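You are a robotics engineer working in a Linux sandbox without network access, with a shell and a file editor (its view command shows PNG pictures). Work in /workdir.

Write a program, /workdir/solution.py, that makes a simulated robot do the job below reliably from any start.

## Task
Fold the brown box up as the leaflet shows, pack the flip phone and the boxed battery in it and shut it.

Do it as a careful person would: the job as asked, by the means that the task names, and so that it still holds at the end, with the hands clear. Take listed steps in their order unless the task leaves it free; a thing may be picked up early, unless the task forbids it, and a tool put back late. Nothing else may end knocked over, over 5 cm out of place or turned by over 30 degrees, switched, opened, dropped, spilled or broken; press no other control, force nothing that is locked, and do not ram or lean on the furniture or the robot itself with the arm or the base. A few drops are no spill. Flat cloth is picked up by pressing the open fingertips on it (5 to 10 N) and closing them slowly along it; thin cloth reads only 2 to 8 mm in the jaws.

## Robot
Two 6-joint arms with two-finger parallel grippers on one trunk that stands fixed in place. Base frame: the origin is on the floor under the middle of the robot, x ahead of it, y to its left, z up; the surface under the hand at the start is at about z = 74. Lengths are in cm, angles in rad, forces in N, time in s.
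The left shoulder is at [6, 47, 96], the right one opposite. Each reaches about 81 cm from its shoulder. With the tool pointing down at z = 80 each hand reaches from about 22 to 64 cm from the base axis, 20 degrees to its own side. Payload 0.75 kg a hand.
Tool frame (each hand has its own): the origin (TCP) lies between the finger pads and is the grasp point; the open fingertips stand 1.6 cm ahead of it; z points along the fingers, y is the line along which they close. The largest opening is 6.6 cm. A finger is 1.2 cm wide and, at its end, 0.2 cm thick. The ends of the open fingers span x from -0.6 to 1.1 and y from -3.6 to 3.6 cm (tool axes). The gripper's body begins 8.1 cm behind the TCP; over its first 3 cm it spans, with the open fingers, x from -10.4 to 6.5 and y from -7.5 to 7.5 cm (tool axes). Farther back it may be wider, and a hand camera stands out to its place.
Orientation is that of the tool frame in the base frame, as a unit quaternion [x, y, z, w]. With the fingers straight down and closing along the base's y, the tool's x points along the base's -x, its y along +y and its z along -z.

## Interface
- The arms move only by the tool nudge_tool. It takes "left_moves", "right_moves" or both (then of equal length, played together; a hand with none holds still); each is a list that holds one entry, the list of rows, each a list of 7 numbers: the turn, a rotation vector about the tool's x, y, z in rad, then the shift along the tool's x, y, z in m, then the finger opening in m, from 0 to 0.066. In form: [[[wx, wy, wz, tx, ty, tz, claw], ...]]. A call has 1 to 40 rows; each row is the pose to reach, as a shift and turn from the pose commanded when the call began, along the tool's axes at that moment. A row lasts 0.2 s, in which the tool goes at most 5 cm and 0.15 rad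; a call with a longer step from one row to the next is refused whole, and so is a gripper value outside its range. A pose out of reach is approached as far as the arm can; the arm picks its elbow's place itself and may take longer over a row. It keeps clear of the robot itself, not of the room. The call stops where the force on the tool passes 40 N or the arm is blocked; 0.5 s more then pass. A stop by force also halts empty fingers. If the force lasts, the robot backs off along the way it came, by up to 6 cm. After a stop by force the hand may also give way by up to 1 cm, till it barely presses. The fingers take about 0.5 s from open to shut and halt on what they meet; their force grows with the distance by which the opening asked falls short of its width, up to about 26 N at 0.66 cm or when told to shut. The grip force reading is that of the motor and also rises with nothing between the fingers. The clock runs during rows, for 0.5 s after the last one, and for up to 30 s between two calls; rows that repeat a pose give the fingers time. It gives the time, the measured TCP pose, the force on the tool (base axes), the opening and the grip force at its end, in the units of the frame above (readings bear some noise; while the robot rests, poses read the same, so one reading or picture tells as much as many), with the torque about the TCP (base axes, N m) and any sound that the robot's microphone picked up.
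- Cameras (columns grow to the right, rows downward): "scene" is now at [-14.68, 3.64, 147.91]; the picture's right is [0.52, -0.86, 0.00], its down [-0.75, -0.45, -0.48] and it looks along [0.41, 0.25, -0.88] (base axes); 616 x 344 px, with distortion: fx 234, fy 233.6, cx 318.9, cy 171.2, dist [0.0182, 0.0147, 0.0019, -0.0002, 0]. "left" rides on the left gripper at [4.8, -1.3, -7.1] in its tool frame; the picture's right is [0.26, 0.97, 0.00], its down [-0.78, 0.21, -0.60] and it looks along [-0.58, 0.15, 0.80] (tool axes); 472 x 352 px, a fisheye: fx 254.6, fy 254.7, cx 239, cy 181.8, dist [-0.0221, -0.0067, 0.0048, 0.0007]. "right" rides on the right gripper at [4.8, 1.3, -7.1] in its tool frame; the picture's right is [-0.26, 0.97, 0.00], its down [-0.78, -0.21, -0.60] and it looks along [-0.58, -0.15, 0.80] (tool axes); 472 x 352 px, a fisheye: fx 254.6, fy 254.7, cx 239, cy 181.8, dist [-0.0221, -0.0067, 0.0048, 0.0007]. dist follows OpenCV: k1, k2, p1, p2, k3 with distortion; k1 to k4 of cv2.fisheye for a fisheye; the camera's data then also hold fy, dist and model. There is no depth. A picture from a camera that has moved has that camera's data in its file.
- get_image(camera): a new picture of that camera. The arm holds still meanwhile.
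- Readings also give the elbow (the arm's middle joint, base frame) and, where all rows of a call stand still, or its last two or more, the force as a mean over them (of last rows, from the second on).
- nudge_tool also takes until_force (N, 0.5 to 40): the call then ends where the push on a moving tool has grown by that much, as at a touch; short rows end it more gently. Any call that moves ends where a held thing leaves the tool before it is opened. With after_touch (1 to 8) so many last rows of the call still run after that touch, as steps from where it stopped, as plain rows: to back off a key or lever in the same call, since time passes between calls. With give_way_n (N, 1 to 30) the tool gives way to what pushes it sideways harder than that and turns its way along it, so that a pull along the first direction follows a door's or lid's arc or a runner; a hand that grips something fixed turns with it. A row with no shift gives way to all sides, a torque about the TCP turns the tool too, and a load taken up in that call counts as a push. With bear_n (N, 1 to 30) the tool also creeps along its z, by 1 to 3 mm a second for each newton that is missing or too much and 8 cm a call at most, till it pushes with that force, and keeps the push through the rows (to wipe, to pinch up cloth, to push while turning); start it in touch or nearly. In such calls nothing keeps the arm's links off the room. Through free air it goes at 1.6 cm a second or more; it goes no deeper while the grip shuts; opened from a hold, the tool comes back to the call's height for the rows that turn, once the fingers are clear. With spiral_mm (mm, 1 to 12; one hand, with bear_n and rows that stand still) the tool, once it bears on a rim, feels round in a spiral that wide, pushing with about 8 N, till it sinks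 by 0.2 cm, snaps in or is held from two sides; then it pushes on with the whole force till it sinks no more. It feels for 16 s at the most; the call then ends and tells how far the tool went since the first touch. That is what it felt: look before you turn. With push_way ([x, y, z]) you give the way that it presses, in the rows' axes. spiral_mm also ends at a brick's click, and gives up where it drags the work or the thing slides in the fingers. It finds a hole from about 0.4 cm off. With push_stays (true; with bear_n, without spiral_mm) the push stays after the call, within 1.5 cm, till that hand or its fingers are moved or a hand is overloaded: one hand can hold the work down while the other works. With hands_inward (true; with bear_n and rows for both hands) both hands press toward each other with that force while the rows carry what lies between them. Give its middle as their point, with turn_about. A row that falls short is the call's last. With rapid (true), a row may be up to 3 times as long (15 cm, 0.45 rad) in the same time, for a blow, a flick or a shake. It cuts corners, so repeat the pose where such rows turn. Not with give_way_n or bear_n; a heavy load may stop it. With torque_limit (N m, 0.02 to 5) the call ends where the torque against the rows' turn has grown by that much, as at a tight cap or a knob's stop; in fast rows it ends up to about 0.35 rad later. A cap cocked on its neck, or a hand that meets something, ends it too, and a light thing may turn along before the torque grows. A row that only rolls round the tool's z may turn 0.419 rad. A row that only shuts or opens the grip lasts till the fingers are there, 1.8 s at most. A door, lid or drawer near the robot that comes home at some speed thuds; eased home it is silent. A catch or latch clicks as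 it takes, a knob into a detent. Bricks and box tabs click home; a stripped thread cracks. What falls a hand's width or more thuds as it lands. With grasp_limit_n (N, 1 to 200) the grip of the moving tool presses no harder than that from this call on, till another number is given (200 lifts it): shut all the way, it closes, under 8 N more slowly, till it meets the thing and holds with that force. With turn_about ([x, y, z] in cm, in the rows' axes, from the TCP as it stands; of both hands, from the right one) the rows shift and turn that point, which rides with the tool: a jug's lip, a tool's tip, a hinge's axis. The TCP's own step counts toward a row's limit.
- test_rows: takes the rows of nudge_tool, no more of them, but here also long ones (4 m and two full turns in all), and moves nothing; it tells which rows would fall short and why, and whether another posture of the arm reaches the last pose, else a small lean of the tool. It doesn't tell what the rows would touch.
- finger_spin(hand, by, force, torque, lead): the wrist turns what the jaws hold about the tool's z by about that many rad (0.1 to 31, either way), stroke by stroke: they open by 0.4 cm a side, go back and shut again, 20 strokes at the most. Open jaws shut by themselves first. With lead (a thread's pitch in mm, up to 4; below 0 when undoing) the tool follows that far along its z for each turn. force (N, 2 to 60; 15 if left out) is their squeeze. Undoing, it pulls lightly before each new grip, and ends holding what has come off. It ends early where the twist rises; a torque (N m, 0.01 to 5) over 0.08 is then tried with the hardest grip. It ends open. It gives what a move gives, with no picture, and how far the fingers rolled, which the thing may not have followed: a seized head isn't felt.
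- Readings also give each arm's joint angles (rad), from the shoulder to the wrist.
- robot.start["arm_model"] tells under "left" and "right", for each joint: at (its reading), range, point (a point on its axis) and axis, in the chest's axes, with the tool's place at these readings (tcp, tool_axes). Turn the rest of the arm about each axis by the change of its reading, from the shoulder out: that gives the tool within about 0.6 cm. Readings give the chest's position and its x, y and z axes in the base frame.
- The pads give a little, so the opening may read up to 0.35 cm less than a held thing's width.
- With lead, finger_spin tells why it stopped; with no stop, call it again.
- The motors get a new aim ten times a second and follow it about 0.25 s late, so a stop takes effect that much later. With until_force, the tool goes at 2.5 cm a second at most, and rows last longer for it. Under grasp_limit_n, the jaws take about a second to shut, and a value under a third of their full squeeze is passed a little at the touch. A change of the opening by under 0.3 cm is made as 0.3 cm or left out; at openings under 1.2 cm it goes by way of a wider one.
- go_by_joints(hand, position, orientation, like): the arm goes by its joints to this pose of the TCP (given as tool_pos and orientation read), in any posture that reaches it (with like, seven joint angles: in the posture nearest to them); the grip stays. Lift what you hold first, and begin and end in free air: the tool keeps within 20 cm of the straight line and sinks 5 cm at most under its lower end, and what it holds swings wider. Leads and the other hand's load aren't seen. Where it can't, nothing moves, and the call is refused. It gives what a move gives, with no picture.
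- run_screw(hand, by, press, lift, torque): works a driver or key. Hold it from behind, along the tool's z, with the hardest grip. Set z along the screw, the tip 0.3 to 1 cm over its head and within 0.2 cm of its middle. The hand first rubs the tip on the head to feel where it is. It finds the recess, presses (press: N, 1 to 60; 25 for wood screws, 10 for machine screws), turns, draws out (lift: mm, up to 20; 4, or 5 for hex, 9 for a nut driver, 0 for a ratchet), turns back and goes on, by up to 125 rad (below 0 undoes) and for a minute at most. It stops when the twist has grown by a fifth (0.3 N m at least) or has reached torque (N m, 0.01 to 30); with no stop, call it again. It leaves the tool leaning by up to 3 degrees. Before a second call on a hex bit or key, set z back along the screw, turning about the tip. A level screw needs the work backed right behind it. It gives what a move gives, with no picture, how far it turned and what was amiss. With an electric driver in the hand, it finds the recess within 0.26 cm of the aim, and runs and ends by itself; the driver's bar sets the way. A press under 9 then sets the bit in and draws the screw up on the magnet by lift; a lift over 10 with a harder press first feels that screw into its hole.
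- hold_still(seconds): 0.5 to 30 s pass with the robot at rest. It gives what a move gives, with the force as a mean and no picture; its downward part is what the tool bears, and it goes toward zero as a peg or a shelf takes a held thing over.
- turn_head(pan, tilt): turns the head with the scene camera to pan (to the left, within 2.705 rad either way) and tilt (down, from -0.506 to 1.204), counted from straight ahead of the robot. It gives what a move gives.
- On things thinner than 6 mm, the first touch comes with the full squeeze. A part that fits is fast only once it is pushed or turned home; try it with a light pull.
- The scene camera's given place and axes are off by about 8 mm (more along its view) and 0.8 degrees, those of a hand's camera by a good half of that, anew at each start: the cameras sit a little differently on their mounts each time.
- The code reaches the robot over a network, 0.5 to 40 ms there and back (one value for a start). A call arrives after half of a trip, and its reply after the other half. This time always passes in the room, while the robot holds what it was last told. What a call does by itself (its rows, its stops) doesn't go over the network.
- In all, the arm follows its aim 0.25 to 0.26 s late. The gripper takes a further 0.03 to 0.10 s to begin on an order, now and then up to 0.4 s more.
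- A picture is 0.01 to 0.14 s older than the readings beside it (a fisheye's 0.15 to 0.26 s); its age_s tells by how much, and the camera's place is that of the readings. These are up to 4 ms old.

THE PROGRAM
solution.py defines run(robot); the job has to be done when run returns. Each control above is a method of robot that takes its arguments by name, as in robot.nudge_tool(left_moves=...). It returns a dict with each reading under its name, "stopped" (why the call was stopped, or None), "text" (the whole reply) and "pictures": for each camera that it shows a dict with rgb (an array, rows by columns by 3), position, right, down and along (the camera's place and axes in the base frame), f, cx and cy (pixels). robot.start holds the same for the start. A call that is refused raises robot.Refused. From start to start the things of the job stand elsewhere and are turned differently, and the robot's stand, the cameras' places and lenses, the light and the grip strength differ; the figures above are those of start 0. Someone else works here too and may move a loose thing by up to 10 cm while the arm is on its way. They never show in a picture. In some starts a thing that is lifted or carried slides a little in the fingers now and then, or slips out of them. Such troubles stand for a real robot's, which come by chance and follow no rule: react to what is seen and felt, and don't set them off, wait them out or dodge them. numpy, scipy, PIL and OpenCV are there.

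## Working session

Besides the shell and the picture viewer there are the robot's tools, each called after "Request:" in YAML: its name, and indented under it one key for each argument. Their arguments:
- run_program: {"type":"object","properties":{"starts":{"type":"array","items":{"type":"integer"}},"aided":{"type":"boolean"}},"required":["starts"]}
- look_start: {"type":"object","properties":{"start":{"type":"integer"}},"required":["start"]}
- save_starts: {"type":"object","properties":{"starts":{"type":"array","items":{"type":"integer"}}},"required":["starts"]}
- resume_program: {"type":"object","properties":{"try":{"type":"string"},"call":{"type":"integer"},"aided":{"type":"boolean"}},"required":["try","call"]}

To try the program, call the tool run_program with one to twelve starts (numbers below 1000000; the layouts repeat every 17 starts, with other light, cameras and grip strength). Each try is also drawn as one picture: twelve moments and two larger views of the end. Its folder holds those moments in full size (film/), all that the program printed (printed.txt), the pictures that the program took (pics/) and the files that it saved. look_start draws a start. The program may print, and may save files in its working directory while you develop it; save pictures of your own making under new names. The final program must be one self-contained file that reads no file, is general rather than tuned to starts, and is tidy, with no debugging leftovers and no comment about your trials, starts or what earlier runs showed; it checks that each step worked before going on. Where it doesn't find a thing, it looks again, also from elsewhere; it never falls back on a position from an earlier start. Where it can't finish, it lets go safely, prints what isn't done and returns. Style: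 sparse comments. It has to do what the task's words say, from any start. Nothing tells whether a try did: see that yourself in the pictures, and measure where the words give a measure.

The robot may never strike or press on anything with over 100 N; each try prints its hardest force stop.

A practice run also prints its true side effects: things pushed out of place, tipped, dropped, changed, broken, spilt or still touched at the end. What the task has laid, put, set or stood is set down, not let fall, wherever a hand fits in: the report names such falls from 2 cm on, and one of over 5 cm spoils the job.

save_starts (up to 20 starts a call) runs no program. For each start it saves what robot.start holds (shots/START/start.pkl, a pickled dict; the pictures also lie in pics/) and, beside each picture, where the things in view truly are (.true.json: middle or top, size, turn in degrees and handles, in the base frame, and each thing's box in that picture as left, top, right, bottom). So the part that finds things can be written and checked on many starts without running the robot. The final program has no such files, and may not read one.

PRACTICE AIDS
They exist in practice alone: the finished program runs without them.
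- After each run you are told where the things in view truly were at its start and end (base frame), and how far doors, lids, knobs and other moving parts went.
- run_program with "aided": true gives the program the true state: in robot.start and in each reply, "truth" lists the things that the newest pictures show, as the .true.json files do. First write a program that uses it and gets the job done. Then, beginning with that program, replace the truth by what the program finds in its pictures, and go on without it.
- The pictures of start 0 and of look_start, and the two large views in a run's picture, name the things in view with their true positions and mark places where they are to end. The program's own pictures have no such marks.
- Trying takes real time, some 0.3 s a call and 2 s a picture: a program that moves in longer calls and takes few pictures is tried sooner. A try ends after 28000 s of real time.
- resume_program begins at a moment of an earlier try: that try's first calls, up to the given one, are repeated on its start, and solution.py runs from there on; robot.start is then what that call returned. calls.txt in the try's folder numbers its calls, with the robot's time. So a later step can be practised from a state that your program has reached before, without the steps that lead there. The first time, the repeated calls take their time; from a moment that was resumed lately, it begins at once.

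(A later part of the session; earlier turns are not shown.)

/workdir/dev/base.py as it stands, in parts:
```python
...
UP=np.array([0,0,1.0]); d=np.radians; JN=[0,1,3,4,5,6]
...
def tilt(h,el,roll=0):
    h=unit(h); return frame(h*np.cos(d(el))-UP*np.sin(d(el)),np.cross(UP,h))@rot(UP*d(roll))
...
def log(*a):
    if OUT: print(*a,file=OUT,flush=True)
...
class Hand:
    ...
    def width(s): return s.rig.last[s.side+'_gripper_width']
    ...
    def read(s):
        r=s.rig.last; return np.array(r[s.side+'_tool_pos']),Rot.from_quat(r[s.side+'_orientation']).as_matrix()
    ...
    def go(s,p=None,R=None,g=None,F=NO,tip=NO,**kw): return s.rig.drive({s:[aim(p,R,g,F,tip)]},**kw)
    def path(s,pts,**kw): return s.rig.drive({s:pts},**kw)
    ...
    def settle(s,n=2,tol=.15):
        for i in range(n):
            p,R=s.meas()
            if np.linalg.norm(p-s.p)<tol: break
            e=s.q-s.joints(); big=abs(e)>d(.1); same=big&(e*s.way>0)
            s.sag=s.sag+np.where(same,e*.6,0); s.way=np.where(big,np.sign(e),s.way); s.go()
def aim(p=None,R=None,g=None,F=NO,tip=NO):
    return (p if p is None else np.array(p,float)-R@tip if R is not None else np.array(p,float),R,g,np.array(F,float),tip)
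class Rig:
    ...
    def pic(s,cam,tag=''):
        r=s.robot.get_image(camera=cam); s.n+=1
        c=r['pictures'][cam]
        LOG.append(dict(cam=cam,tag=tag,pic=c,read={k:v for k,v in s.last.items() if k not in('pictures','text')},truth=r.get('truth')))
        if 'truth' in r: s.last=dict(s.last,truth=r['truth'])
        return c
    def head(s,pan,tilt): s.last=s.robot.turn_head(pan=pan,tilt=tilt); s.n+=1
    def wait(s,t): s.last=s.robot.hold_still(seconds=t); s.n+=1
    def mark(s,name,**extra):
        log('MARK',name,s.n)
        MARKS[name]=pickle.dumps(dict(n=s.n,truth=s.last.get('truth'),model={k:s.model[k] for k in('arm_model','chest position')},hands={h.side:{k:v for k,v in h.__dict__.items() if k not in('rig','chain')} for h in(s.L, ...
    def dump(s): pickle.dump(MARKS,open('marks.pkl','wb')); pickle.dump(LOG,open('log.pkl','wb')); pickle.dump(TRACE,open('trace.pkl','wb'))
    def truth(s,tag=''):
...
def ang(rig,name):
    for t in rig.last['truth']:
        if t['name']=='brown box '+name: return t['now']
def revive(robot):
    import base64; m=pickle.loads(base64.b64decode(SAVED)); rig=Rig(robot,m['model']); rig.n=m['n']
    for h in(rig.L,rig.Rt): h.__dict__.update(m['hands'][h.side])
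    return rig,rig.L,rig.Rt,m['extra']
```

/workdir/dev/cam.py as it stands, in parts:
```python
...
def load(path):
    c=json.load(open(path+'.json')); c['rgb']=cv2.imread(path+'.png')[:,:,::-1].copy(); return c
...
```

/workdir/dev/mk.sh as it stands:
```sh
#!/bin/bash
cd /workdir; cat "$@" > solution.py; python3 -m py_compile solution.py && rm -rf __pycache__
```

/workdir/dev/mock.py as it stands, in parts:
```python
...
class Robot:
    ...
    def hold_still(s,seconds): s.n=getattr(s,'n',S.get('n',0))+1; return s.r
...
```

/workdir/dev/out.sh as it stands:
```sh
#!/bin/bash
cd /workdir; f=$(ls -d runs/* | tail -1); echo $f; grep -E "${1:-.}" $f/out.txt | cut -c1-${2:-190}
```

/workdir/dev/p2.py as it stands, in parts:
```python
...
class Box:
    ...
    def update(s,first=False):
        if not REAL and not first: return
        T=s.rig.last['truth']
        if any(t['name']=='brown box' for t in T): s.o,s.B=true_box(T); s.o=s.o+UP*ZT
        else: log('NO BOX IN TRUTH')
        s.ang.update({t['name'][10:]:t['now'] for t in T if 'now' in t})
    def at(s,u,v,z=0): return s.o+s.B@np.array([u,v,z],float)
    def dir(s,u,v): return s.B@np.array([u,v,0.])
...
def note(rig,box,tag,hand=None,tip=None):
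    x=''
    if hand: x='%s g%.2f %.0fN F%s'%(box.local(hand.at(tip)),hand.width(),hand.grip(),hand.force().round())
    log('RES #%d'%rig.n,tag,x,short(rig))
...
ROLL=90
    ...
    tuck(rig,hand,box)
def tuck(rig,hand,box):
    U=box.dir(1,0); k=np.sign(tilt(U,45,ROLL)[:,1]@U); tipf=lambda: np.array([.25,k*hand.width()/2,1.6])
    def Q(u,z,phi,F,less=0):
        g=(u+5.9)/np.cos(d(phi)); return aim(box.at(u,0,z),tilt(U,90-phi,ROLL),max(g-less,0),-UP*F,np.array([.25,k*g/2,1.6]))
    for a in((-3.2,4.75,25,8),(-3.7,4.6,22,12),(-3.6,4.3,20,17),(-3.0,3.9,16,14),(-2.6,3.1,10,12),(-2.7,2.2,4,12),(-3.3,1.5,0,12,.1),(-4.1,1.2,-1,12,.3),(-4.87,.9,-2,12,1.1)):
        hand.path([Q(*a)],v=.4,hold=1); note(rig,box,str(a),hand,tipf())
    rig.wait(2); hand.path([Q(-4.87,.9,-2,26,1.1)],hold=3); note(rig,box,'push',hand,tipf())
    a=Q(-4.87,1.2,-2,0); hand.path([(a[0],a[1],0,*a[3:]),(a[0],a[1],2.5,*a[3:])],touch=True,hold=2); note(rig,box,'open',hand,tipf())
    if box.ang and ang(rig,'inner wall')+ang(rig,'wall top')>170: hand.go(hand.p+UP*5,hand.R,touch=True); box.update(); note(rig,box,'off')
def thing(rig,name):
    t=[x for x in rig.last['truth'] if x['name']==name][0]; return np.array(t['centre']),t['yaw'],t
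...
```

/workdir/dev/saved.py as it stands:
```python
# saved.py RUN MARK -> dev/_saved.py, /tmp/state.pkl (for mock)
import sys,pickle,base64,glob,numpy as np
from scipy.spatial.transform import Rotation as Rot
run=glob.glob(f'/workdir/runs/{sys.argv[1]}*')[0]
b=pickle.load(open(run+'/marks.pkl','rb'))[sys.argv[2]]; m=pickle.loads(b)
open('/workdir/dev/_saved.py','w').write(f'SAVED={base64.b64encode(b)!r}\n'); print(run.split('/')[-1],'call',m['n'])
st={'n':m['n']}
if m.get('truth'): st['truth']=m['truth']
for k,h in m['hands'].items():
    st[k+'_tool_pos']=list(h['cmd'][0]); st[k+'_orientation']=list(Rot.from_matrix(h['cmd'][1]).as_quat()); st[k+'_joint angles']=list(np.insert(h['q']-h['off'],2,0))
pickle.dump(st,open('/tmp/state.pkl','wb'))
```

Request:
resume_program:
  try: "022_start2"
  call: 190
  aided: true

```text
start 2: the program ran to its end; ended at 397 s after 22 calls; force stops 0; side effects: return box is still touched; return box front is still touched; return box inner is still touched; picture: runs/025_start2/film.png
truly, at the start (base frame, cm): brown box middle [34.9, 9.5, 74.1], turned -78.0 degrees; flip phone middle [29.2, 36.7, 74.9], turned -63.0 degrees; brown box inside top [35.1, 9.5, 74.3], turned -78.0 degrees; boxed battery middle [47.9, -9.3, 74.8], turned 177.0 degrees; brown box right side middle [37.3, -1.6, 74.1], turned to 0.0 degrees (shut 90.0, open 0.0); brown box right front ear middle [29.5, -3.3, 74.1], turned to -0.0 degrees (shut 90.0, open 0.0); brown box right back ear middle [44.9, 0.1, 74.1], turned to 0.0 degrees (shut 90.0, open 0.0); brown box front wall middle [27.2, 7.8, 74.1], turned to -0.0 degrees (shut 90.0, open 0.0); brown box wall top middle [24.8, 7.3, 74.1], turned to -0.0 degrees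 (shut 90.0, open 0.0); brown box left lid wing middle [47.7, 22.8, 74.1], turned to 0.0 degrees (shut 90.0, open 0.0); brown box inner wall middle [22.4, 6.7, 74.1], turned to -0.0 degrees (shut 90.0, open 0.0); brown box left back ear middle [40.1, 22.2, 74.1], turned to 0.0 degrees (shut 90.0, open 0.0); brown box back wall middle [42.5, 11.1, 74.1], turned to -0.0 degrees (shut 90.0, open 0.0); brown box right lid wing middle [52.1, 2.7, 74.1], turned to 0.0 degrees (shut 90.0, open 0.0); brown box left side middle [32.5, 20.5, 74.1], turned to 0.0 degrees (shut 90.0, open 0.0); brown box lid middle [49.7, 12.7, 74.1], turned to -0.0 degrees (shut 90.0, open 0.0)
truly, at the end (base frame, cm): brown box middle [38.1, 2.8, 74.9], turned -4.0 degrees; flip phone middle [27.8, 38.0, 74.9], turned -68.0 degrees; brown box inside top [38.1, 2.9, 75.1], turned -4.0 degrees; boxed battery middle [50.7, -13.1, 74.8], turned -180.0 degrees; brown box inner wall middle [37.7, -1.6, 77.8], turned to 113.5 degrees (shut 90.0, open 0.0); brown box front wall middle [37.6, -3.0, 76.8], turned to 88.2 degrees (shut 90.0, open 0.0); brown box wall top middle [37.6, -3.0, 79.2], turned to 33.7 degrees (shut 90.0, open 0.0); brown box left front ear middle [31.1, -2.2, 76.9], turned to 89.4 degrees (shut 90.0, open 0.0); brown box right front ear middle [44.2, -3.1, 76.9], turned to 89.4 degrees (shut 90.0, open 0.0); brown box lid middle [39.2, 17.9, 75.3], turned to -0.6 degrees (shut 90.0, open 0.0); brown box left side middle [28.8, 3.4, 77.0], turned to 87.0 degrees (shut 90.0, open 0.0); brown box back wall middle [38.6, 10.6, 75.2], turned to -1.1 degrees (shut 90.0, open 0.0); brown box right side middle [47.3, 2.0, 77.1], turned to 87.0 degrees (shut 90.0, open 0.0); brown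 box lid flap middle [39.7, 24.7, 75.5], turned to 0.0 degrees (shut 90.0, open 0.0); brown box right back ear middle [45.3, 7.4, 77.4], turned to 91.0 degrees (shut 90.0, open 0.0); brown box left back ear middle [31.6, 8.5, 77.4], turned to 89.5 degrees (shut 90.0, open 0.0)
truly, parts that move: brown box right side turns from 90 (shut) to 0 (open) degrees: 0 at the start, 0 to 87 on the way, 87 at the end; brown box right front ear turns from 90 (shut) to 0 (open) degrees: -0 at the start, -0 to 97.5 on the way, 89.4 at the end; brown box right back ear turns from 90 (shut) to 0 (open) degrees: 0 at the start, 0 to 91.4 on the way, 91 at the end; brown box front wall turns from 90 (shut) to 0 (open) degrees: -0 at the start, -0 to 91.6 on the way, 88.2 at the end; brown box wall top turns from 90 (shut) to 0 (open) degrees: -0 at the start, -0 to 55.9 on the way, 33.7 at the end; brown box left lid wing turns from 90 (shut) to 0 (open) degrees: 0 at the start, 0 to 0.2 on the way, 0.2 at the end; brown box inner wall turns from 90 (shut) to 0 (open) degrees: -0 at the start, -0 to 125.3 on the way, 113.5 at the end; brown box left back ear turns from 90 (shut) to 0 (open) degrees: 0 at the start, 0 to 89.9 on the way, 89.5 at the end
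```

```bash
cd /workdir && dev/out.sh 'RES|!|MARK' 190 | tail -n +7
```

```text
RES #196 h100 [-2.47  0.35  4.56] g4.01 1N F[-6. -8. 12.] [38.0 4.0 74.10 y86 t0] wt=44 iw=49 fw=92 lfe=101 lbe=90 rfe=97 rbe=91 ls=83 rs=81
RES #197 left off [-2.51  0.36  4.37] g4.01 1N F[-4. -6.  8.] [38.0 4.0 74.10 y86 t0] wt=45 iw=53 fw=91 lfe=99 rfe=97 ls=83 rs=82 lbe=90 rbe=91
MARK h100 197
   ! stopped in row 3 (right hand): the held thing left the tool; the commanded pose is now the measured one
RES #199 (-3.2, 4.75, 25, 8) [-3.65  0.27  4.09] g2.92 2N F[0. 1. 0.] [38.0 3.6 74.10 y86 t0] wt=51 iw=62 fw=85 lfe=89 rfe=89 ls=83 rs=83 lbe=90 rbe=91
RES #200 (-3.7, 4.6, 22, 12) [-4.25  0.15  3.8 ] g2.45 2N F[-5. -5. 10.] [37.9 3.6 74.10 y87 t0] wt=55 iw=72 fw=86 lfe=89 rfe=89 ls=84 rs=84 lbe=90 rbe=91
RES #201 (-3.6, 4.3, 20, 17) [-4.26  0.13  3.4 ] g2.52 4N F[-4. -0. 12.] [37.9 3.6 74.10 y87 t0] wt=56 iw=84 fw=87 lfe=89 rfe=89 ls=85 rs=85 lbe=90 rbe=91
RES #202 (-3.0, 3.9, 16, 14) [-4.26  0.26  2.22] g2.86 1N F[-4. -4.  6.] [37.8 2.8 74.10 y88 t0] iw=88 wt=56 fw=87 lfe=89 rfe=89 ls=86 rs=86 lbe=90 rbe=91
RES #203 (-2.6, 3.1, 10, 12) [-3.92  0.06  1.29] g3.43 3N F[-4. -6.  4.] [37.9 2.4 74.20 y87 t1] iw=93 fw=87 wt=46 lfe=89 rfe=89 ls=86 rs=86 bw=-1 lbe=90 rbe=91
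   ! stopped in row 3 (right hand): the held thing left the tool; the commanded pose is now the measured one
RES #205 (-2.7, 2.2, 4, 12) [-3.91 -0.1   0.66] g3.20 2N F[-4. -5.  4.] [38.0 2.6 74.10 y87 t0] iw=95 fw=87 wt=46 lfe=89 rfe=89 ls=86 rs=86 rbe=91 lbe=90
   ! stopped in row 3 (right hand): the held thing left the tool; the commanded pose is now the measured one
RES #207 (-3.3, 1.5, 0, 12, 0.1) [-4.46 -0.08  0.26] g2.31 25N F[ -7. -11.   4.] [38.1 2.9 74.40 y86 t3] fw=90 iw=121 wt=32 lfe=90 rfe=90 ls=86 rs=86 rbe=91 lbe=90
RES #208 (-4.1, 1.2, -1, 12, 0.3) [-4.64 -0.06  0.16] g2.11 33N F[-4. -8.  6.] [38.0 2.9 74.30 y86 t1] fw=90 iw=125 wt=32 lfe=90 rfe=90 ls=86 rs=86 rbe=91 lbe=90
RES #209 (-4.87, 0.9, -2, 12, 1.1) [-4.79 -0.02  0.14] g2.07 32N F[-3. -6.  8.] [38.0 2.8 74.20 y86 t0] fw=90 iw=125 wt=32 lfe=90 rfe=90 ls=87 rs=87 rbe=91 lbe=90
RES #211 push [-4.82 -0.01  0.14] g2.07 31N F[ 7.  9. 22.] [38.0 2.8 74.10 y86 t0] fw=90 iw=125 wt=32 lfe=90 rfe=90 ls=87 rs=87 rbe=91 lbe=90
RES #212 open [-4.35 -0.08  0.76] g2.65 6N F[ 2.  1. -4.] [38.1 2.8 74.90 y86 t3] iw=114 fw=88 wt=34 lfe=89 rfe=89 ls=87 bw=-1 rs=87 rbe=91 lbe=90
MARK rolled 212
```

```bash
cd /workdir && python3 - <<'E'
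s=open('dev/p2.py').read()
a=s.index("def tuck("); b=s.index("def thing(")
s=s[:a]+'''def tuck(rig,hand,box):
    U=box.dir(1,0); k=np.sign(tilt(U,45,ROLL)[:,1]@U); tipf=lambda: np.array([.25,k*hand.width()/2,1.6])
    def Q(g,phi,z,F,gg=None): return aim(box.at(-5.7+g*np.cos(d(phi)),0,z),tilt(U,90-phi,ROLL),g if gg is None else gg,-UP*F,np.array([.25,k*g/2,1.6]))
    for a in((3,32,4.9,4),(1.9,35,5.05,5),(1.8,33,4.5,10),(1.65,22,3.9,10),(1.5,8,3.0,9),(1.45,0,2.0,9),(1.4,-2,1.4,9),(.92,-2,1.0,10,0)):
        hand.path([Q(*a)],v=.4,hold=1); note(rig,box,str(a),hand,tipf())
    rig.wait(2); hand.path([Q(.92,-2,1,26,0)],hold=3); note(rig,box,'push',hand,tipf())
    hand.path([Q(.92,-2,1.2,0,0),Q(.92,-2,1.2,0,2.5)],touch=True,hold=2); note(rig,box,'open',hand,tipf())
    if box.ang and ang(rig,'inner wall')+ang(rig,'wall top')>170: hand.go(hand.p+UP*5,hand.R,touch=True); box.update(); note(rig,box,'off')
'''+s[b:]
open('dev/p2.py','w').write(s)
E
cat > dev/e17.py <<'E'
def run(robot):
    rig,L,Rr,ex=revive(robot); box=Box(rig,ex['ang'])
    try:
        tuck(rig,Rr,box); rig.mark('rolled',ang=box.ang)
    finally: rig.dump()
E
python3 dev/saved.py 025 h100; dev/mk.sh dev/base.py dev/_saved.py dev/p2.py dev/e17.py && python3 dev/mock.py 2 /tmp/state.pkl
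```

```text
025_start2 call 197
mock ok
```

Request:
resume_program:
  try: "025_start2"
  call: 197
  aided: true

```text
start 2: the program ran to its end; ended at 397 s after 14 calls; force stops 1, the hardest at 41 N; side effects: return box front is still touched; return box inner is still touched; picture: runs/026_start2/film.png
truly, at the start (base frame, cm): brown box middle [34.9, 9.5, 74.1], turned -78.0 degrees; flip phone middle [29.2, 36.7, 74.9], turned -63.0 degrees; brown box inside top [35.1, 9.5, 74.3], turned -78.0 degrees; boxed battery middle [47.9, -9.3, 74.8], turned 177.0 degrees; brown box right side middle [37.3, -1.6, 74.1], turned to 0.0 degrees (shut 90.0, open 0.0); brown box right front ear middle [29.5, -3.3, 74.1], turned to -0.0 degrees (shut 90.0, open 0.0); brown box right back ear middle [44.9, 0.1, 74.1], turned to 0.0 degrees (shut 90.0, open 0.0); brown box front wall middle [27.2, 7.8, 74.1], turned to -0.0 degrees (shut 90.0, open 0.0); brown box wall top middle [24.8, 7.3, 74.1], turned to -0.0 degrees (shut 90.0, open 0.0); brown box left lid wing middle [47.7, 22.8, 74.1], turned to 0.0 degrees (shut 90.0, open 0.0); brown box inner wall middle [22.4, 6.7, 74.1], turned to -0.0 degrees (shut 90.0, open 0.0); brown box left back ear middle [40.1, 22.2, 74.1], turned to 0.0 degrees (shut 90.0, open 0.0); brown box back wall middle [42.5, 11.1, 74.1], turned to -0.0 degrees (shut 90.0, open 0.0); brown box right lid wing middle [52.1, 2.7, 74.1], turned to 0.0 degrees (shut 90.0, open 0.0); brown box left side middle [32.5, 20.5, 74.1], turned to 0.0 degrees (shut 90.0, open 0.0); brown box lid middle [49.7, 12.7, 74.1], turned to -0.0 degrees (shut 90.0, open 0.0)
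truly, at the end (base frame, cm): brown box middle [38.2, 3.7, 74.1], turned -3.0 degrees; flip phone middle [27.8, 38.0, 74.9], turned -68.0 degrees; brown box inside top [38.2, 3.9, 74.3], turned -3.0 degrees; boxed battery middle [50.7, -13.1, 74.8], turned -180.0 degrees; brown box wall top middle [37.9, -1.7, 78.5], turned to 87.9 degrees (shut 90.0, open 0.0); brown box inner wall middle [38.0, -0.2, 76.7], turned to 60.4 degrees (shut 90.0, open 0.0); brown box front wall middle [37.9, -2.0, 76.3], turned to 87.6 degrees (shut 90.0, open 0.0); brown box right front ear middle [44.4, -1.9, 76.3], turned to 89.4 degrees (shut 90.0, open 0.0); brown box left front ear middle [31.5, -1.3, 76.3], turned to 89.4 degrees (shut 90.0, open 0.0); brown box lid middle [38.9, 18.8, 74.2], turned to 0.0 degrees (shut 90.0, open 0.0); brown box right side middle [47.3, 3.3, 76.3], turned to 89.2 degrees (shut 90.0, open 0.0); brown box left side middle [29.0, 4.2, 76.3], turned to 89.1 degrees (shut 90.0, open 0.0); brown box back wall middle [38.5, 11.6, 74.1], turned to 0.0 degrees (shut 90.0, open 0.0); brown box right back ear middle [45.1, 8.7, 76.3], turned to 91.1 degrees (shut 90.0, open 0.0); brown box left back ear middle [31.7, 9.4, 76.3], turned to 89.6 degrees (shut 90.0, open 0.0); brown box lid flap middle [39.2, 25.7, 74.2], turned to -0.0 degrees (shut 90.0, open 0.0)
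truly, parts that move: brown box right side turns from 90 (shut) to 0 (open) degrees: 0 at the start, 0 to 90 on the way, 89.2 at the end; brown box right front ear turns from 90 (shut) to 0 (open) degrees: -0 at the start, -0 to 97.5 on the way, 89.4 at the end; brown box right back ear turns from 90 (shut) to 0 (open) degrees: 0 at the start, 0 to 91.4 on the way, 91.1 at the end; brown box front wall turns from 90 (shut) to 0 (open) degrees: -0 at the start, -0 to 91.6 on the way, 87.6 at the end; brown box wall top turns from 90 (shut) to 0 (open) degrees: -0 at the start, -0 to 96.8 on the way, 87.9 at the end; brown box left lid wing turns from 90 (shut) to 0 (open) degrees: 0 at the start, 0 to 0.2 on the way, 0.2 at the end; brown box inner wall turns from 90 (shut) to 0 (open) degrees: -0 at the start, -0 to 66.4 on the way, 60.4 at the end; brown box left back ear turns from 90 (shut) to 0 (open) degrees: 0 at the start, 0 to 89.9 on the way, 89.6 at the end
```

```bash
cd /workdir && dev/out.sh 'RES|!|MARK' 190
```

```text
runs/026_start2
   ! stopped in row 3 (right hand): the held thing left the tool; the commanded pose is now the measured one
RES #199 (3, 32, 4.9, 4) [-3.43  0.39  4.29] g2.99 4N F[ 5.  8. -1.] [38.0 4.0 74.10 y86 t0] wt=50 iw=59 fw=84 lfe=89 rfe=88 ls=83 rs=83 lbe=90 rbe=91
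   ! stopped in row 3 (right hand): the held thing left the tool; the commanded pose is now the measured one
RES #201 (1.9, 35, 5.05, 5) [-4.61  0.22  4.64] g1.84 7N F[4. 5. 2.] [38.0 4.3 74.10 y88 t0] wt=47 iw=60 fw=79 lfe=89 rfe=88 ls=84 lbe=90 rbe=91 rs=83
   ! stopped in row 3 (right hand): the held thing left the tool; the commanded pose is now the measured one
RES #203 (1.8, 33, 4.5, 10) [-4.29  0.16  4.67] g1.90 3N F[-1. -0. 13.] [38.0 4.4 74.10 y88 t0] wt=51 iw=50 fw=86 lfe=89 rfe=90 ls=85 rs=83 lbe=90 rbe=91
RES #204 (1.65, 22, 3.9, 10) [-4.25  0.07  4.31] g1.73 3N F[-4. -3. 15.] [38.0 4.4 74.10 y88 t0] wt=68 iw=52 fw=86 lfe=89 rfe=89 ls=86 rs=86 lbe=90 rbe=91
RES #205 (1.5, 8, 3.0, 9) [-4.34  0.03  2.98] g1.53 4N F[-5. -3.  8.] [38.0 3.9 74.20 y87 t0] wt=97 fw=88 iw=60 lfe=90 rfe=90 ls=90 rs=90 lbe=90 rbe=91
RES #206 (1.45, 0, 2.0, 9) [-4.22 -0.05  2.47] g1.63 10N F[-5. -6. 14.] [38.0 3.9 74.10 y87 t0] wt=97 iw=61 fw=88 rfe=90 lfe=90 rs=90 ls=90 lbe=90 rbe=91
RES #207 (1.4, -2, 1.4, 9) [-4.17 -0.09  2.39] g1.67 14N F[ -8. -11.  20.] [38.0 3.9 74.10 y87 t0] wt=97 iw=61 fw=89 rfe=90 lfe=90 rs=90 ls=90 lbe=90 rbe=91
RES #208 (0.92, -2, 1.0, 10, 0) [-4.15 -0.07  2.39] g1.60 33N F[ 2.  4. 24.] [38.0 3.9 74.10 y87 t0] wt=92 iw=66 fw=90 rfe=90 lfe=90 rs=89 ls=89 lbe=90 rbe=91
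   ! stopped in row 5 (right hand): the force on the tool passed its limit at 41 N (the readings are from after the stop); the commanded pose is now the measured one
RES #210 push [-4.13 -0.08  2.38] g1.60 33N F[2. 1. 2.] [38.0 3.9 74.10 y87 t0] wt=92 iw=66 fw=90 rfe=90 lfe=90 rs=89 ls=89 lbe=90 rbe=91
RES #211 open [-3.46 -0.33  1.94] g2.58 1N F[-1.  1.  4.] [38.2 3.7 74.10 y87 t0] wt=88 iw=60 fw=88 rfe=89 lfe=89 rs=89 ls=89 rbe=91 lbe=90
MARK rolled 211
```

```bash
cd /workdir
cat > dev/e17.py <<'E'
def run(robot):
    rig,L,hand,ex=revive(robot); box=Box(rig,ex['ang'])
    U=box.dir(1,0); k=np.sign(tilt(U,45,ROLL)[:,1]@U); tipf=lambda: np.array([.25,k*hand.width()/2,1.6])
    def Q(g,phi,z,F,gg=None): return aim(box.at(-5.7+g*np.cos(d(phi)),0,z),tilt(U,90-phi,ROLL),g if gg is None else gg,-UP*F,np.array([.25,k*g/2,1.6]))
    try:
        for a in((2.9,-2,1.2,3),(2.9,-2,1.2,0),(2.2,-2,1.2,0),(1.6,-2,1.2,0),(.92,-2,1.3,0,0)):
            hand.path([Q(*a)],v=.4,hold=2,touch=True); note(rig,box,str(a),hand,tipf())
        rig.wait(2); note(rig,box,'wait',hand,tipf())
        hand.path([Q(.92,-2,1.2,0,2.5)],touch=True,hold=2); note(rig,box,'open',hand,tipf())
        if box.ang and ang(rig,'inner wall')+ang(rig,'wall top')>170: hand.go(hand.p+UP*5,hand.R,touch=True); box.update(); note(rig,box,'off')
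        rig.mark('rolled',ang=box.ang)
    finally: rig.dump()
E
python3 dev/saved.py 026 rolled; dev/mk.sh dev/base.py dev/_saved.py dev/p2.py dev/e17.py && python3 dev/mock.py 2 /tmp/state.pkl
```

```text
026_start2 call 211
mock ok
```

Request:
resume_program:
  try: "026_start2"
  call: 211
  aided: true

```text
start 2: the program ran to its end; ended at 408 s after 8 calls; force stops 1, the hardest at 41 N; side effects: none; picture: runs/027_start2/film.png
truly, at the start (base frame, cm): brown box middle [34.9, 9.5, 74.1], turned -78.0 degrees; flip phone middle [29.2, 36.7, 74.9], turned -63.0 degrees; brown box inside top [35.1, 9.5, 74.3], turned -78.0 degrees; boxed battery middle [47.9, -9.3, 74.8], turned 177.0 degrees; brown box right side middle [37.3, -1.6, 74.1], turned to 0.0 degrees (shut 90.0, open 0.0); brown box right front ear middle [29.5, -3.3, 74.1], turned to -0.0 degrees (shut 90.0, open 0.0); brown box right back ear middle [44.9, 0.1, 74.1], turned to 0.0 degrees (shut 90.0, open 0.0); brown box front wall middle [27.2, 7.8, 74.1], turned to -0.0 degrees (shut 90.0, open 0.0); brown box wall top middle [24.8, 7.3, 74.1], turned to -0.0 degrees (shut 90.0, open 0.0); brown box left lid wing middle [47.7, 22.8, 74.1], turned to 0.0 degrees (shut 90.0, open 0.0); brown box inner wall middle [22.4, 6.7, 74.1], turned to -0.0 degrees (shut 90.0, open 0.0); brown box left back ear middle [40.1, 22.2, 74.1], turned to 0.0 degrees (shut 90.0, open 0.0); brown box back wall middle [42.5, 11.1, 74.1], turned to -0.0 degrees (shut 90.0, open 0.0); brown box right lid wing middle [52.1, 2.7, 74.1], turned to 0.0 degrees (shut 90.0, open 0.0); brown box left side middle [32.5, 20.5, 74.1], turned to 0.0 degrees (shut 90.0, open 0.0); brown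 box lid middle [49.7, 12.7, 74.1], turned to -0.0 degrees (shut 90.0, open 0.0)
truly, at the end (base frame, cm): brown box middle [38.2, 3.7, 74.1], turned -2.0 degrees; flip phone middle [27.8, 38.0, 74.9], turned -68.0 degrees; brown box inside top [38.2, 3.9, 74.3], turned -2.0 degrees; boxed battery middle [50.7, -13.1, 74.8], turned -180.0 degrees; brown box wall top middle [38.0, -1.7, 78.6], turned to 70.1 degrees (shut 90.0, open 0.0); brown box inner wall middle [38.0, -1.3, 76.6], turned to 108.2 degrees (shut 90.0, open 0.0); brown box front wall middle [38.0, -2.0, 76.3], turned to 89.7 degrees (shut 90.0, open 0.0); brown box right front ear middle [44.5, -1.9, 76.4], turned to 89.6 degrees (shut 90.0, open 0.0); brown box left front ear middle [31.5, -1.4, 76.4], turned to 89.6 degrees (shut 90.0, open 0.0); brown box lid middle [38.9, 18.8, 74.2], turned to 0.2 degrees (shut 90.0, open 0.0); brown box back wall middle [38.5, 11.5, 74.2], turned to 0.0 degrees (shut 90.0, open 0.0); brown box right side middle [47.4, 3.3, 76.3], turned to 88.3 degrees (shut 90.0, open 0.0); brown box left side middle [29.0, 4.1, 76.3], turned to 88.3 degrees (shut 90.0, open 0.0); brown box left back ear middle [31.7, 9.3, 76.4], turned to 89.4 degrees (shut 90.0, open 0.0); brown box right back ear middle [45.2, 8.7, 76.4], turned to 90.9 degrees (shut 90.0, open 0.0); brown box lid flap middle [39.1, 25.7, 74.2], turned to -0.0 degrees (shut 90.0, open 0.0)
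truly, parts that move: brown box right side turns from 90 (shut) to 0 (open) degrees: 0 at the start, 0 to 90 on the way, 88.3 at the end; brown box right front ear turns from 90 (shut) to 0 (open) degrees: -0 at the start, -0 to 97 on the way, 89.6 at the end; brown box right back ear turns from 90 (shut) to 0 (open) degrees: 0 at the start, 0 to 91.4 on the way, 90.9 at the end; brown box front wall turns from 90 (shut) to 0 (open) degrees: -0 at the start, -0 to 91.4 on the way, 89.7 at the end; brown box wall top turns from 90 (shut) to 0 (open) degrees: -0 at the start, -0 to 96.8 on the way, 70.1 at the end; brown box left lid wing turns from 90 (shut) to 0 (open) degrees: 0 at the start, 0 to 0 on the way, 0 at the end; brown box inner wall turns from 90 (shut) to 0 (open) degrees: -0 at the start, -0 to 108.3 on the way, 108.2 at the end; brown box left back ear turns from 90 (shut) to 0 (open) degrees: 0 at the start, 0 to 89.9 on the way, 89.4 at the end
```

```bash
cd /workdir && dev/out.sh 'RES|!|MARK' 190
```

```text
runs/027_start2
RES #212 (2.9, -2, 1.2, 3) [-2.89 -0.27  1.27] g2.92 1N F[ -7. -10.   3.] [38.3 3.6 74.10 y88 t0] iw=61 fw=88 wt=88 rfe=89 lfe=89 rs=89 ls=89 rbe=91 lbe=90
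RES #213 (2.9, -2, 1.2, 0) [-2.79 -0.28  1.39] g2.92 1N F[ 1.  1. -4.] [38.3 3.8 74.20 y88 t0] iw=61 fw=88 wt=87 rfe=89 lfe=89 rs=89 ls=89 rbe=91 lbe=90
RES #214 (2.2, -2, 1.2, 0) [-3.47 -0.11  1.39] g2.04 4N F[10. 13. -2.] [38.2 3.9 74.10 y88 t0] iw=68 fw=89 wt=92 rfe=90 lfe=90 rs=89 ls=89 rbe=91 lbe=90
RES #215 (1.6, -2, 1.2, 0) [-3.83 -0.16  1.4 ] g1.80 12N F[ 6. 10. -0.] [38.2 3.8 74.10 y88 t0] iw=78 fw=88 wt=85 rfe=90 lfe=90 rs=89 ls=89 rbe=91 lbe=90
RES #216 (0.92, -2, 1.3, 0, 0) [-4.68 -0.17  1.52] g0.82 26N F[ 8. 11. -2.] [38.2 3.8 74.20 y88 t0] iw=108 fw=90 wt=72 rfe=90 lfe=90 rs=88 ls=88 lbe=89 rbe=91
RES #217 wait [-4.72 -0.18  1.52] g0.82 26N F[ 6.  9. -2.] [38.2 3.7 74.20 y88 t0] iw=108 fw=90 wt=72 rfe=90 lfe=90 rs=88 ls=88 lbe=89 rbe=91
RES #218 open [-4.04 -0.21  1.46] g2.52 0N F[-0. -0.  1.] [38.2 3.7 74.10 y88 t0] iw=108 fw=90 wt=70 rfe=90 lfe=90 rs=88 ls=88 lbe=89 rbe=91
RES #219 off  [38.2 3.7 74.10 y88 t0] wt=70 iw=108 fw=90 rfe=90 lfe=90 rs=88 ls=88 lbe=89 rbe=91
MARK rolled 219
```

```bash
cd /workdir && ls runs/027_start2; tail -8 runs/027_start2/calls.txt | cut -c1-200; python3 - <<'E'
import pickle
T=pickle.load(open('/workdir/runs/027_start2/trace.pkl','rb'))
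print([list(t['read'].keys()) for t in T][-4])
print([{k:v for k,v in t['read'].items() if 'sound' in k or 'mic' in k or 'hear' in k} for t in T])
E
cat > dev/e18.py <<'E'
def run(robot):
    rig,L,hand,ex=revive(robot); box=Box(rig,ex['ang'])
    U=box.dir(1,0); R=tilt(U,90,0)
    try:
        p=box.at(-5.33,0,4.75); hand.go(p+UP*1.5,R,5,tip=SHUT); hand.settle(); hand.go(p,R,5,tip=SHUT,v=.5,touch=True); note(rig,box,'top',hand,SHUT)
        for F in (8,16,24):
            hand.go(p,R,5,-UP*F,SHUT,hold=2); note(rig,box,'F%d'%F,hand,SHUT); log(rig.last['text'][-300:] if F==24 else '')
        hand.go(p+UP*.5,R,5,tip=SHUT,touch=True); hand.go(p+UP*5,R,5,tip=SHUT); note(rig,box,'off')
        rig.pic('right'); rig.pic('scene'); box.update()
        rig.mark('rolled',ang=box.ang)
    finally: rig.dump()
E
python3 dev/saved.py 027 rolled; dev/mk.sh dev/base.py dev/_saved.py dev/p2.py dev/e18.py; sed -i "s/def get_image(s,camera): \(.*\); return s.r/def get_image(s,camera): \1; return dict(s.r,pictures=S['pictures'])/" dev/mock.py; python3 dev/mock.py 2 /tmp/state.pkl
```

```text
calls.txt
film
film.png
log.pkl
marks.pkl
out.txt
printed.txt
solution.py
trace.pkl
212 398.8 s nudge_tool
213 400.5 s nudge_tool
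214 401.7 s nudge_tool
215 402.8 s nudge_tool
216 403.9 s nudge_tool
217 406.4 s hold_still
218 407.5 s nudge_tool
219 408.4 s nudge_tool
['stopped', 't', 'left_tool_pos', 'left_orientation', 'left_contact_force', 'left_mean force', 'left_ft_torque', 'left_gripper_width', 'left_gripper_force', 'left_joint angles', 'left_elbow', 'right_tool_pos', 'right_orientation', 'right_contact_force', 'right_mean force', 'right_ft_torque', 'right_gripper_width', 'right_gripper_force', 'right_joint angles', 'right_elbow', "right joints allow a turn about the tool's z of", 'chest position', 'chest axes', 'head pan, tilt', 'stops so far']
[{}, {}, {}, {}, {}, {}, {}]
027_start2 call 219
mock ok
```

Request:
resume_program:
  try: "027_start2"
  call: 219
  aided: true

```text
start 2: the program ran to its end; ended at 419 s after 10 calls; force stops 0; side effects: none; picture: runs/028_start2/film.png
truly, at the start (base frame, cm): brown box middle [34.9, 9.5, 74.1], turned -78.0 degrees; flip phone middle [29.2, 36.7, 74.9], turned -63.0 degrees; brown box inside top [35.1, 9.5, 74.3], turned -78.0 degrees; boxed battery middle [47.9, -9.3, 74.8], turned 177.0 degrees; brown box right side middle [37.3, -1.6, 74.1], turned to 0.0 degrees (shut 90.0, open 0.0); brown box right front ear middle [29.5, -3.3, 74.1], turned to -0.0 degrees (shut 90.0, open 0.0); brown box right back ear middle [44.9, 0.1, 74.1], turned to 0.0 degrees (shut 90.0, open 0.0); brown box front wall middle [27.2, 7.8, 74.1], turned to -0.0 degrees (shut 90.0, open 0.0); brown box wall top middle [24.8, 7.3, 74.1], turned to -0.0 degrees (shut 90.0, open 0.0); brown box left lid wing middle [47.7, 22.8, 74.1], turned to 0.0 degrees (shut 90.0, open 0.0); brown box inner wall middle [22.4, 6.7, 74.1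], turned to -0.0 degrees (shut 90.0, open 0.0); brown box left back ear middle [40.1, 22.2, 74.1], turned to 0.0 degrees (shut 90.0, open 0.0); brown box back wall middle [42.5, 11.1, 74.1], turned to -0.0 degrees (shut 90.0, open 0.0); brown box right lid wing middle [52.1, 2.7, 74.1], turned to 0.0 degrees (shut 90.0, open 0.0); brown box left side middle [32.5, 20.5, 74.1], turned to 0.0 degrees (shut 90.0, open 0.0); brown box lid middle [49.7, 12.7, 74.1], turned to -0.0 degrees (shut 90.0, open 0.0)
truly, at the end (base frame, cm): brown box middle [38.2, 3.7, 74.2], turned -2.0 degrees; flip phone middle [27.8, 38.0, 74.9], turned -68.0 degrees; brown box inside top [38.2, 3.8, 74.3], turned -2.0 degrees; boxed battery middle [50.7, -13.1, 74.8], turned -180.0 degrees; brown box wall top middle [38.0, -1.7, 78.6], turned to 70.2 degrees (shut 90.0, open 0.0); brown box inner wall middle [38.0, -1.3, 76.6], turned to 107.6 degrees (shut 90.0, open 0.0); brown box front wall middle [38.0, -2.0, 76.3], turned to 89.6 degrees (shut 90.0, open 0.0); brown box lid middle [38.9, 18.8, 74.2], turned to 0.0 degrees (shut 90.0, open 0.0); brown box back wall middle [38.5, 11.5, 74.2], turned to -0.0 degrees (shut 90.0, open 0.0); brown box left back ear middle [31.7, 9.3, 76.4], turned to 89.4 degrees (shut 90.0, open 0.0); brown box right back ear middle [45.2, 8.6, 76.4], turned to 90.9 degrees (shut 90.0, open 0.0); brown box lid flap middle [39.2, 25.6, 74.2], turned to -0.0 degrees (shut 90.0, open 0.0); brown box left side middle [29.0, 4.0, 76.3], turned to 88.3 degrees (shut 90.0, open 0.0); brown box right side middle [47.4, 3.3, 76.3], turned to 88.2 degrees (shut 90.0, open 0.0); brown box left lid wing middle [28.6, 19.4, 74.2], turned to 0.2 degrees (shut 90.0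, open 0.0); brown box right lid wing middle [49.1, 18.6, 74.2], turned to 0.1 degrees (shut 90.0, open 0.0)
truly, parts that move: brown box right side turns from 90 (shut) to 0 (open) degrees: 0 at the start, 0 to 89.2 on the way, 88.2 at the end; brown box right front ear turns from 90 (shut) to 0 (open) degrees: -0 at the start, -0 to -0 on the way, -0 at the end; brown box right back ear turns from 90 (shut) to 0 (open) degrees: 0 at the start, 0 to 91.1 on the way, 90.9 at the end; brown box front wall turns from 90 (shut) to 0 (open) degrees: -0 at the start, -0 to 90.3 on the way, 89.6 at the end; brown box wall top turns from 90 (shut) to 0 (open) degrees: -0 at the start, -0 to 92.1 on the way, 70.2 at the end; brown box left lid wing turns from 90 (shut) to 0 (open) degrees: 0 at the start, 0 to 0.2 on the way, 0.2 at the end; brown box inner wall turns from 90 (shut) to 0 (open) degrees: -0 at the start, -0 to 108.3 on the way, 107.6 at the end; brown box left back ear turns from 90 (shut) to 0 (open) degrees: 0 at the start, 0 to 89.6 on the way, 89.4 at the end
```

```bash
cd /workdir && dev/out.sh '.' 190 | grep -v '^#'; ls runs/028*/pics
```

```text
runs/028_start2
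RES #222 top [-5.19  0.07  5.16] g4.86 0N F[0. 1. 2.] [38.2 3.7 74.10 y88 t0] wt=70 iw=108 fw=90 ls=88 rs=88 lbe=89 rbe=91
RES #223 F8 [-5.37  0.19  4.63] g4.86 0N F[-0.  1. 10.] [38.2 3.7 74.20 y88 t0] wt=70 iw=108 fw=90 ls=88 rs=88 lbe=89 rbe=91
RES #224 F16 [-5.37  0.18  4.61] g4.86 0N F[ 2.  4. 17.] [38.2 3.7 74.10 y88 t0] wt=70 iw=108 fw=90 ls=88 rs=88 lbe=89 rbe=91
RES #225 F24 [-5.37  0.18  4.61] g4.86 0N F[-2. -2. 24.] [38.2 3.7 74.10 y88 t0] wt=70 iw=107 fw=90 ls=88 rs=88 lbe=89 rbe=91
9, 0.044, 1.29, -0.592]
right_elbow: [22.1, -25.09, 110.01]
right joints allow a turn about the tool's z of: [3.665, -2.443]
chest position: [-0.03, 0.01, 96.01]
chest axes: [[1.0, 0.0, 0.0003], [0.0, 1.0, 0.0], [-0.0003, 0.0, 1.0]]
head pan, tilt: [0.466, 1.054]
stops so far: 1, the hardest at 41 N
RES #227 off  [38.2 3.7 74.20 y88 t0] wt=70 iw=108 fw=90 lbe=89 rbe=91 ls=88 rs=88
MARK rolled 229
279_right.json
279_right.png
280_scene.json
280_scene.png
```

```bash
cd /workdir && python3 -c "
from PIL import Image
a=Image.open('runs/028_start2/pics/279_right.png').resize((944,704),Image.LANCZOS); b=Image.open('runs/028_start2/pics/280_scene.png').crop((280,60,500,230)).resize((880,680),Image.LANCZOS)
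c=Image.new('RGB',(1824,704)); c.paste(a,(0,0)); c.paste(b,(944,0)); c.save('/tmp/a.png')"; grep -il -E 'click|sound|heard' runs/*/out.txt runs/*/printed.txt
```

```text
(no output)
```

View /tmp/a.png

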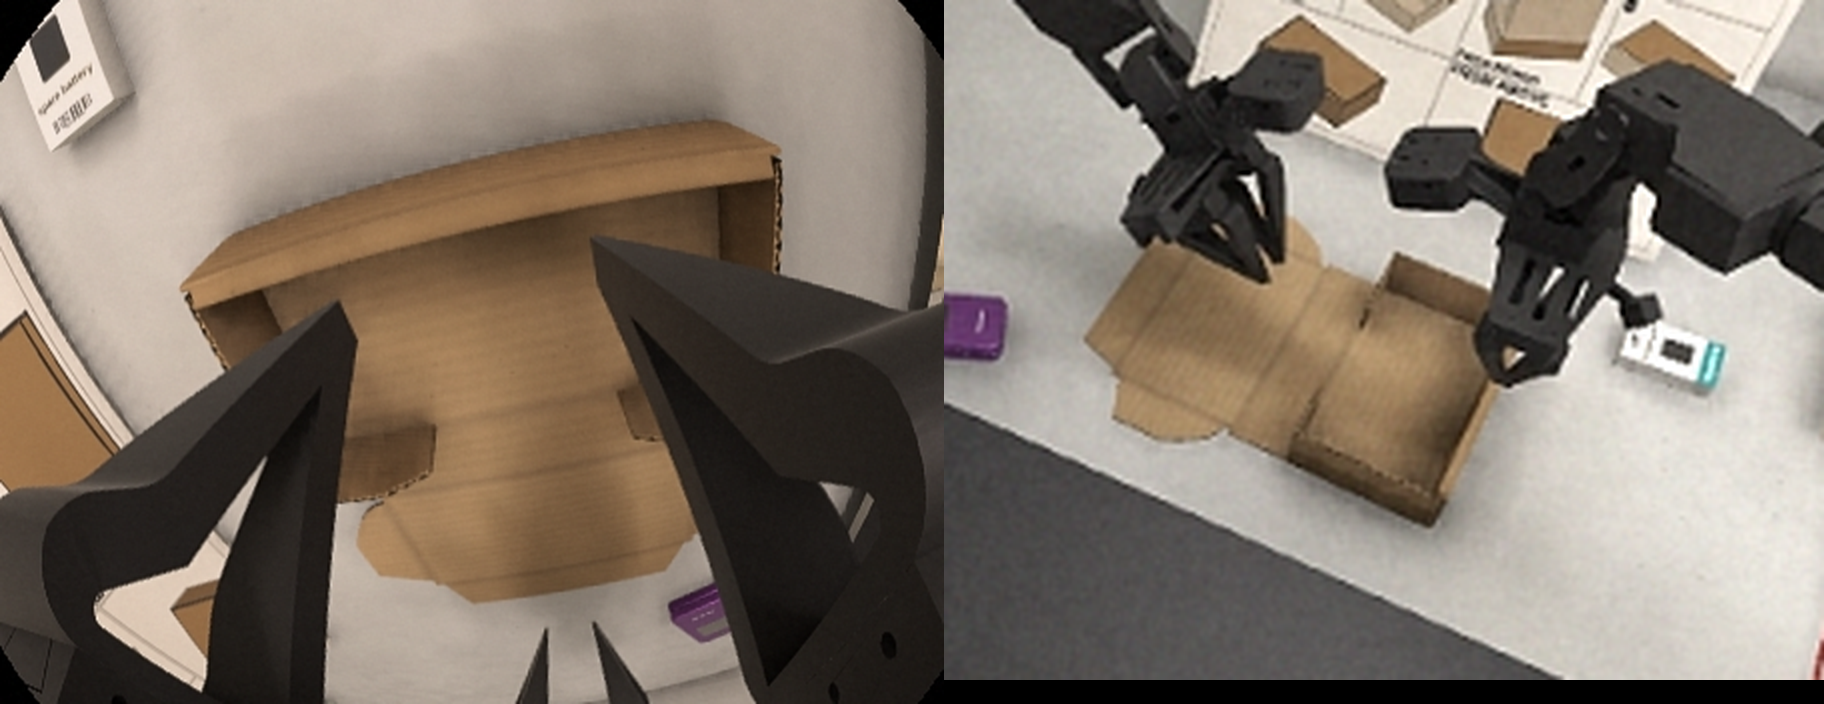

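```bash
cd /workdir && python3 - <<'E'
s=open('dev/base.py').read()
s=s.replace("    def wait(s,t): s.last=s.robot.hold_still(seconds=t); s.n+=1","""    def wait(s,t):
        s.last=s.robot.hold_still(seconds=t); s.n+=1
        extra=[l for l in s.last['text'].split('\\n') if l.strip() and not l.startswith(('t:','left_','right_','chest','head pan','left joints','right joints','stops so far'))]
        if extra: log('   !',' | '.join(extra)[:250])""")
open('dev/base.py','w').write(s)
E
sed -i "s/hand.path(\[Q(\*a)\],v=.4,hold=2,touch=True); note(rig,box,str(a),hand,tipf())/&; log(rig.last['text'] if len(a)==5 else '')/" dev/e17.py
python3 dev/saved.py 026 rolled; dev/mk.sh dev/base.py dev/_saved.py dev/p2.py dev/e17.py && python3 dev/mock.py 2 /tmp/state.pkl
```

```text
026_start2 call 211
mock ok
```

Request:
resume_program:
  try: "026_start2"
  call: 211
  aided: true

```text
start 2: the program ran to its end; ended at 409 s after 8 calls; force stops 0; side effects: none; picture: runs/029_start2/film.png
truly, at the start (base frame, cm): brown box middle [34.9, 9.5, 74.1], turned -78.0 degrees; flip phone middle [29.2, 36.7, 74.9], turned -63.0 degrees; brown box inside top [35.1, 9.5, 74.3], turned -78.0 degrees; boxed battery middle [47.9, -9.3, 74.8], turned 177.0 degrees; brown box right side middle [37.3, -1.6, 74.1], turned to 0.0 degrees (shut 90.0, open 0.0); brown box right front ear middle [29.5, -3.3, 74.1], turned to -0.0 degrees (shut 90.0, open 0.0); brown box right back ear middle [44.9, 0.1, 74.1], turned to 0.0 degrees (shut 90.0, open 0.0); brown box front wall middle [27.2, 7.8, 74.1], turned to -0.0 degrees (shut 90.0, open 0.0); brown box wall top middle [24.8, 7.3, 74.1], turned to -0.0 degrees (shut 90.0, open 0.0); brown box left lid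 wing middle [47.7, 22.8, 74.1], turned to 0.0 degrees (shut 90.0, open 0.0); brown box inner wall middle [22.4, 6.7, 74.1], turned to -0.0 degrees (shut 90.0, open 0.0); brown box left back ear middle [40.1, 22.2, 74.1], turned to 0.0 degrees (shut 90.0, open 0.0); brown box back wall middle [42.5, 11.1, 74.1], turned to -0.0 degrees (shut 90.0, open 0.0); brown box right lid wing middle [52.1, 2.7, 74.1], turned to 0.0 degrees (shut 90.0, open 0.0); brown box left side middle [32.5, 20.5, 74.1], turned to 0.0 degrees (shut 90.0, open 0.0); brown box lid middle [49.7, 12.7, 74.1], turned to -0.0 degrees (shut 90.0, open 0.0)
truly, at the end (base frame, cm): brown box middle [38.1, 3.7, 74.1], turned -2.0 degrees; flip phone middle [27.8, 38.0, 74.9], turned -68.0 degrees; brown box inside top [38.1, 3.9, 74.3], turned -2.0 degrees; boxed battery middle [50.7, -13.1, 74.8], turned -180.0 degrees; brown box wall top middle [37.9, -1.6, 78.6], turned to 70.1 degrees (shut 90.0, open 0.0); brown box inner wall middle [37.9, -1.2, 76.6], turned to 108.2 degrees (shut 90.0, open 0.0); brown box front wall middle [37.9, -1.9, 76.3], turned to 89.7 degrees (shut 90.0, open 0.0); brown box left front ear middle [31.4, -1.3, 76.4], turned to 89.6 degrees (shut 90.0, open 0.0); brown box lid middle [38.8, 18.9, 74.2], turned to 0.1 degrees (shut 90.0, open 0.0); brown box back wall middle [38.5, 11.6, 74.2], turned to 0.1 degrees (shut 90.0, open 0.0); brown box right side middle [47.3, 3.3, 76.3], turned to 88.2 degrees (shut 90.0, open 0.0); brown box left back ear middle [31.6, 9.4, 76.4], turned to 89.4 degrees (shut 90.0, open 0.0); brown box left side middle [28.9, 4.1, 76.3], turned to 88.3 degrees (shut 90.0, open 0.0); brown box right back ear middle [45.1, 8.7, 76.4],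 turned to 90.9 degrees (shut 90.0, open 0.0); brown box lid flap middle [39.1, 25.7, 74.2], turned to -0.0 degrees (shut 90.0, open 0.0); brown box left lid wing middle [28.6, 19.5, 74.2], turned to 0.2 degrees (shut 90.0, open 0.0)
truly, parts that move: brown box right side turns from 90 (shut) to 0 (open) degrees: 0 at the start, 0 to 89.2 on the way, 88.2 at the end; brown box right front ear turns from 90 (shut) to 0 (open) degrees: -0 at the start, -0 to -0 on the way, -0 at the end; brown box right back ear turns from 90 (shut) to 0 (open) degrees: 0 at the start, 0 to 91.1 on the way, 90.9 at the end; brown box front wall turns from 90 (shut) to 0 (open) degrees: -0 at the start, -0 to 90.4 on the way, 89.7 at the end; brown box wall top turns from 90 (shut) to 0 (open) degrees: -0 at the start, -0 to 88.9 on the way, 70.1 at the end; brown box left lid wing turns from 90 (shut) to 0 (open) degrees: 0 at the start, 0 to 0.2 on the way, 0.2 at the end; brown box inner wall turns from 90 (shut) to 0 (open) degrees: -0 at the start, -0 to 109 on the way, 108.2 at the end; brown box left back ear turns from 90 (shut) to 0 (open) degrees: 0 at the start, 0 to 89.6 on the way, 89.4 at the end
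```

```bash
cd /workdir && dev/out.sh '.' 190 | grep -v '^#' | grep -v '^$'| tail -n +5
```

```text
RES #215 (1.6, -2, 1.2, 0) [-3.94 -0.12  1.32] g1.73 10N F[ 8. 12.  0.] [38.2 3.8 74.10 y87 t0] iw=83 fw=88 wt=82 rs=89 ls=89 rbe=91 lbe=90
RES #216 (0.92, -2, 1.3, 0, 0) [-4.69 -0.13  1.4 ] g0.82 30N F[ 6. 11. -3.] [38.1 3.8 74.20 y88 t0] iw=109 fw=90 wt=71 rs=88 ls=88 lbe=89 rbe=91
t: 404.3
left_tool_pos: [38.55, 16.55, 83.65]
left_orientation: [0.658, 0.663, -0.274, 0.23]
left_contact_force: [-0.8, 0.0, 0.6]
left_mean force: [-0.19, 0.08, 0.27]
left_ft_torque: [-0.01, -0.02, 0.06]
left_gripper_width: 2.01
left_gripper_force: 0.1
left_joint angles: [0.471, 0.424, 0.0, 1.988, 1.108, 0.763, -1.946]
left_elbow: [21.81, 38.9, 120.9]
right_tool_pos: [38.37, -2.17, 77.46]
right_orientation: [0.039, 0.999, -0.024, -0.021]
right_contact_force: [6.4, 10.6, -2.8]
right_mean force: [7.54, 11.09, -2.01]
right_ft_torque: [0.2, -0.06, -0.06]
right_gripper_width: 0.82
right_gripper_force: 29.7
right_joint angles: [0.942, 0.986, 0.0, 0.932, 0.01, 1.286, 1.016]
right_elbow: [22.71, -24.11, 107.61]
right joints allow a turn about the tool's z of: [1.92, -4.014]
chest position: [-0.0, 0.01, 96.01]
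chest axes: [[1.0, 0.0, 0.0], [0.0, 1.0, 0.0], [0.0, 0.0, 1.0]]
head pan, tilt: [0.466, 1.054]
stops so far: 1, the hardest at 41 N
RES #217 wait [-4.72 -0.14  1.42] g0.82 30N F[ 6.  8. -3.] [38.1 3.7 74.20 y88 t0] iw=109 fw=90 wt=71 rs=88 ls=88 lbe=89 rbe=91
RES #218 open [-4.15 -0.25  1.14] g2.52 0N F[ 2.  3. -1.] [38.1 3.7 74.10 y88 t0] fw=90 iw=108 wt=70 rs=88 ls=88 lbe=89 rbe=91
RES #219 off  [38.1 3.7 74.10 y88 t0] wt=70 iw=108 fw=90 rs=88 lbe=89 ls=88 rbe=91
MARK rolled 219
```

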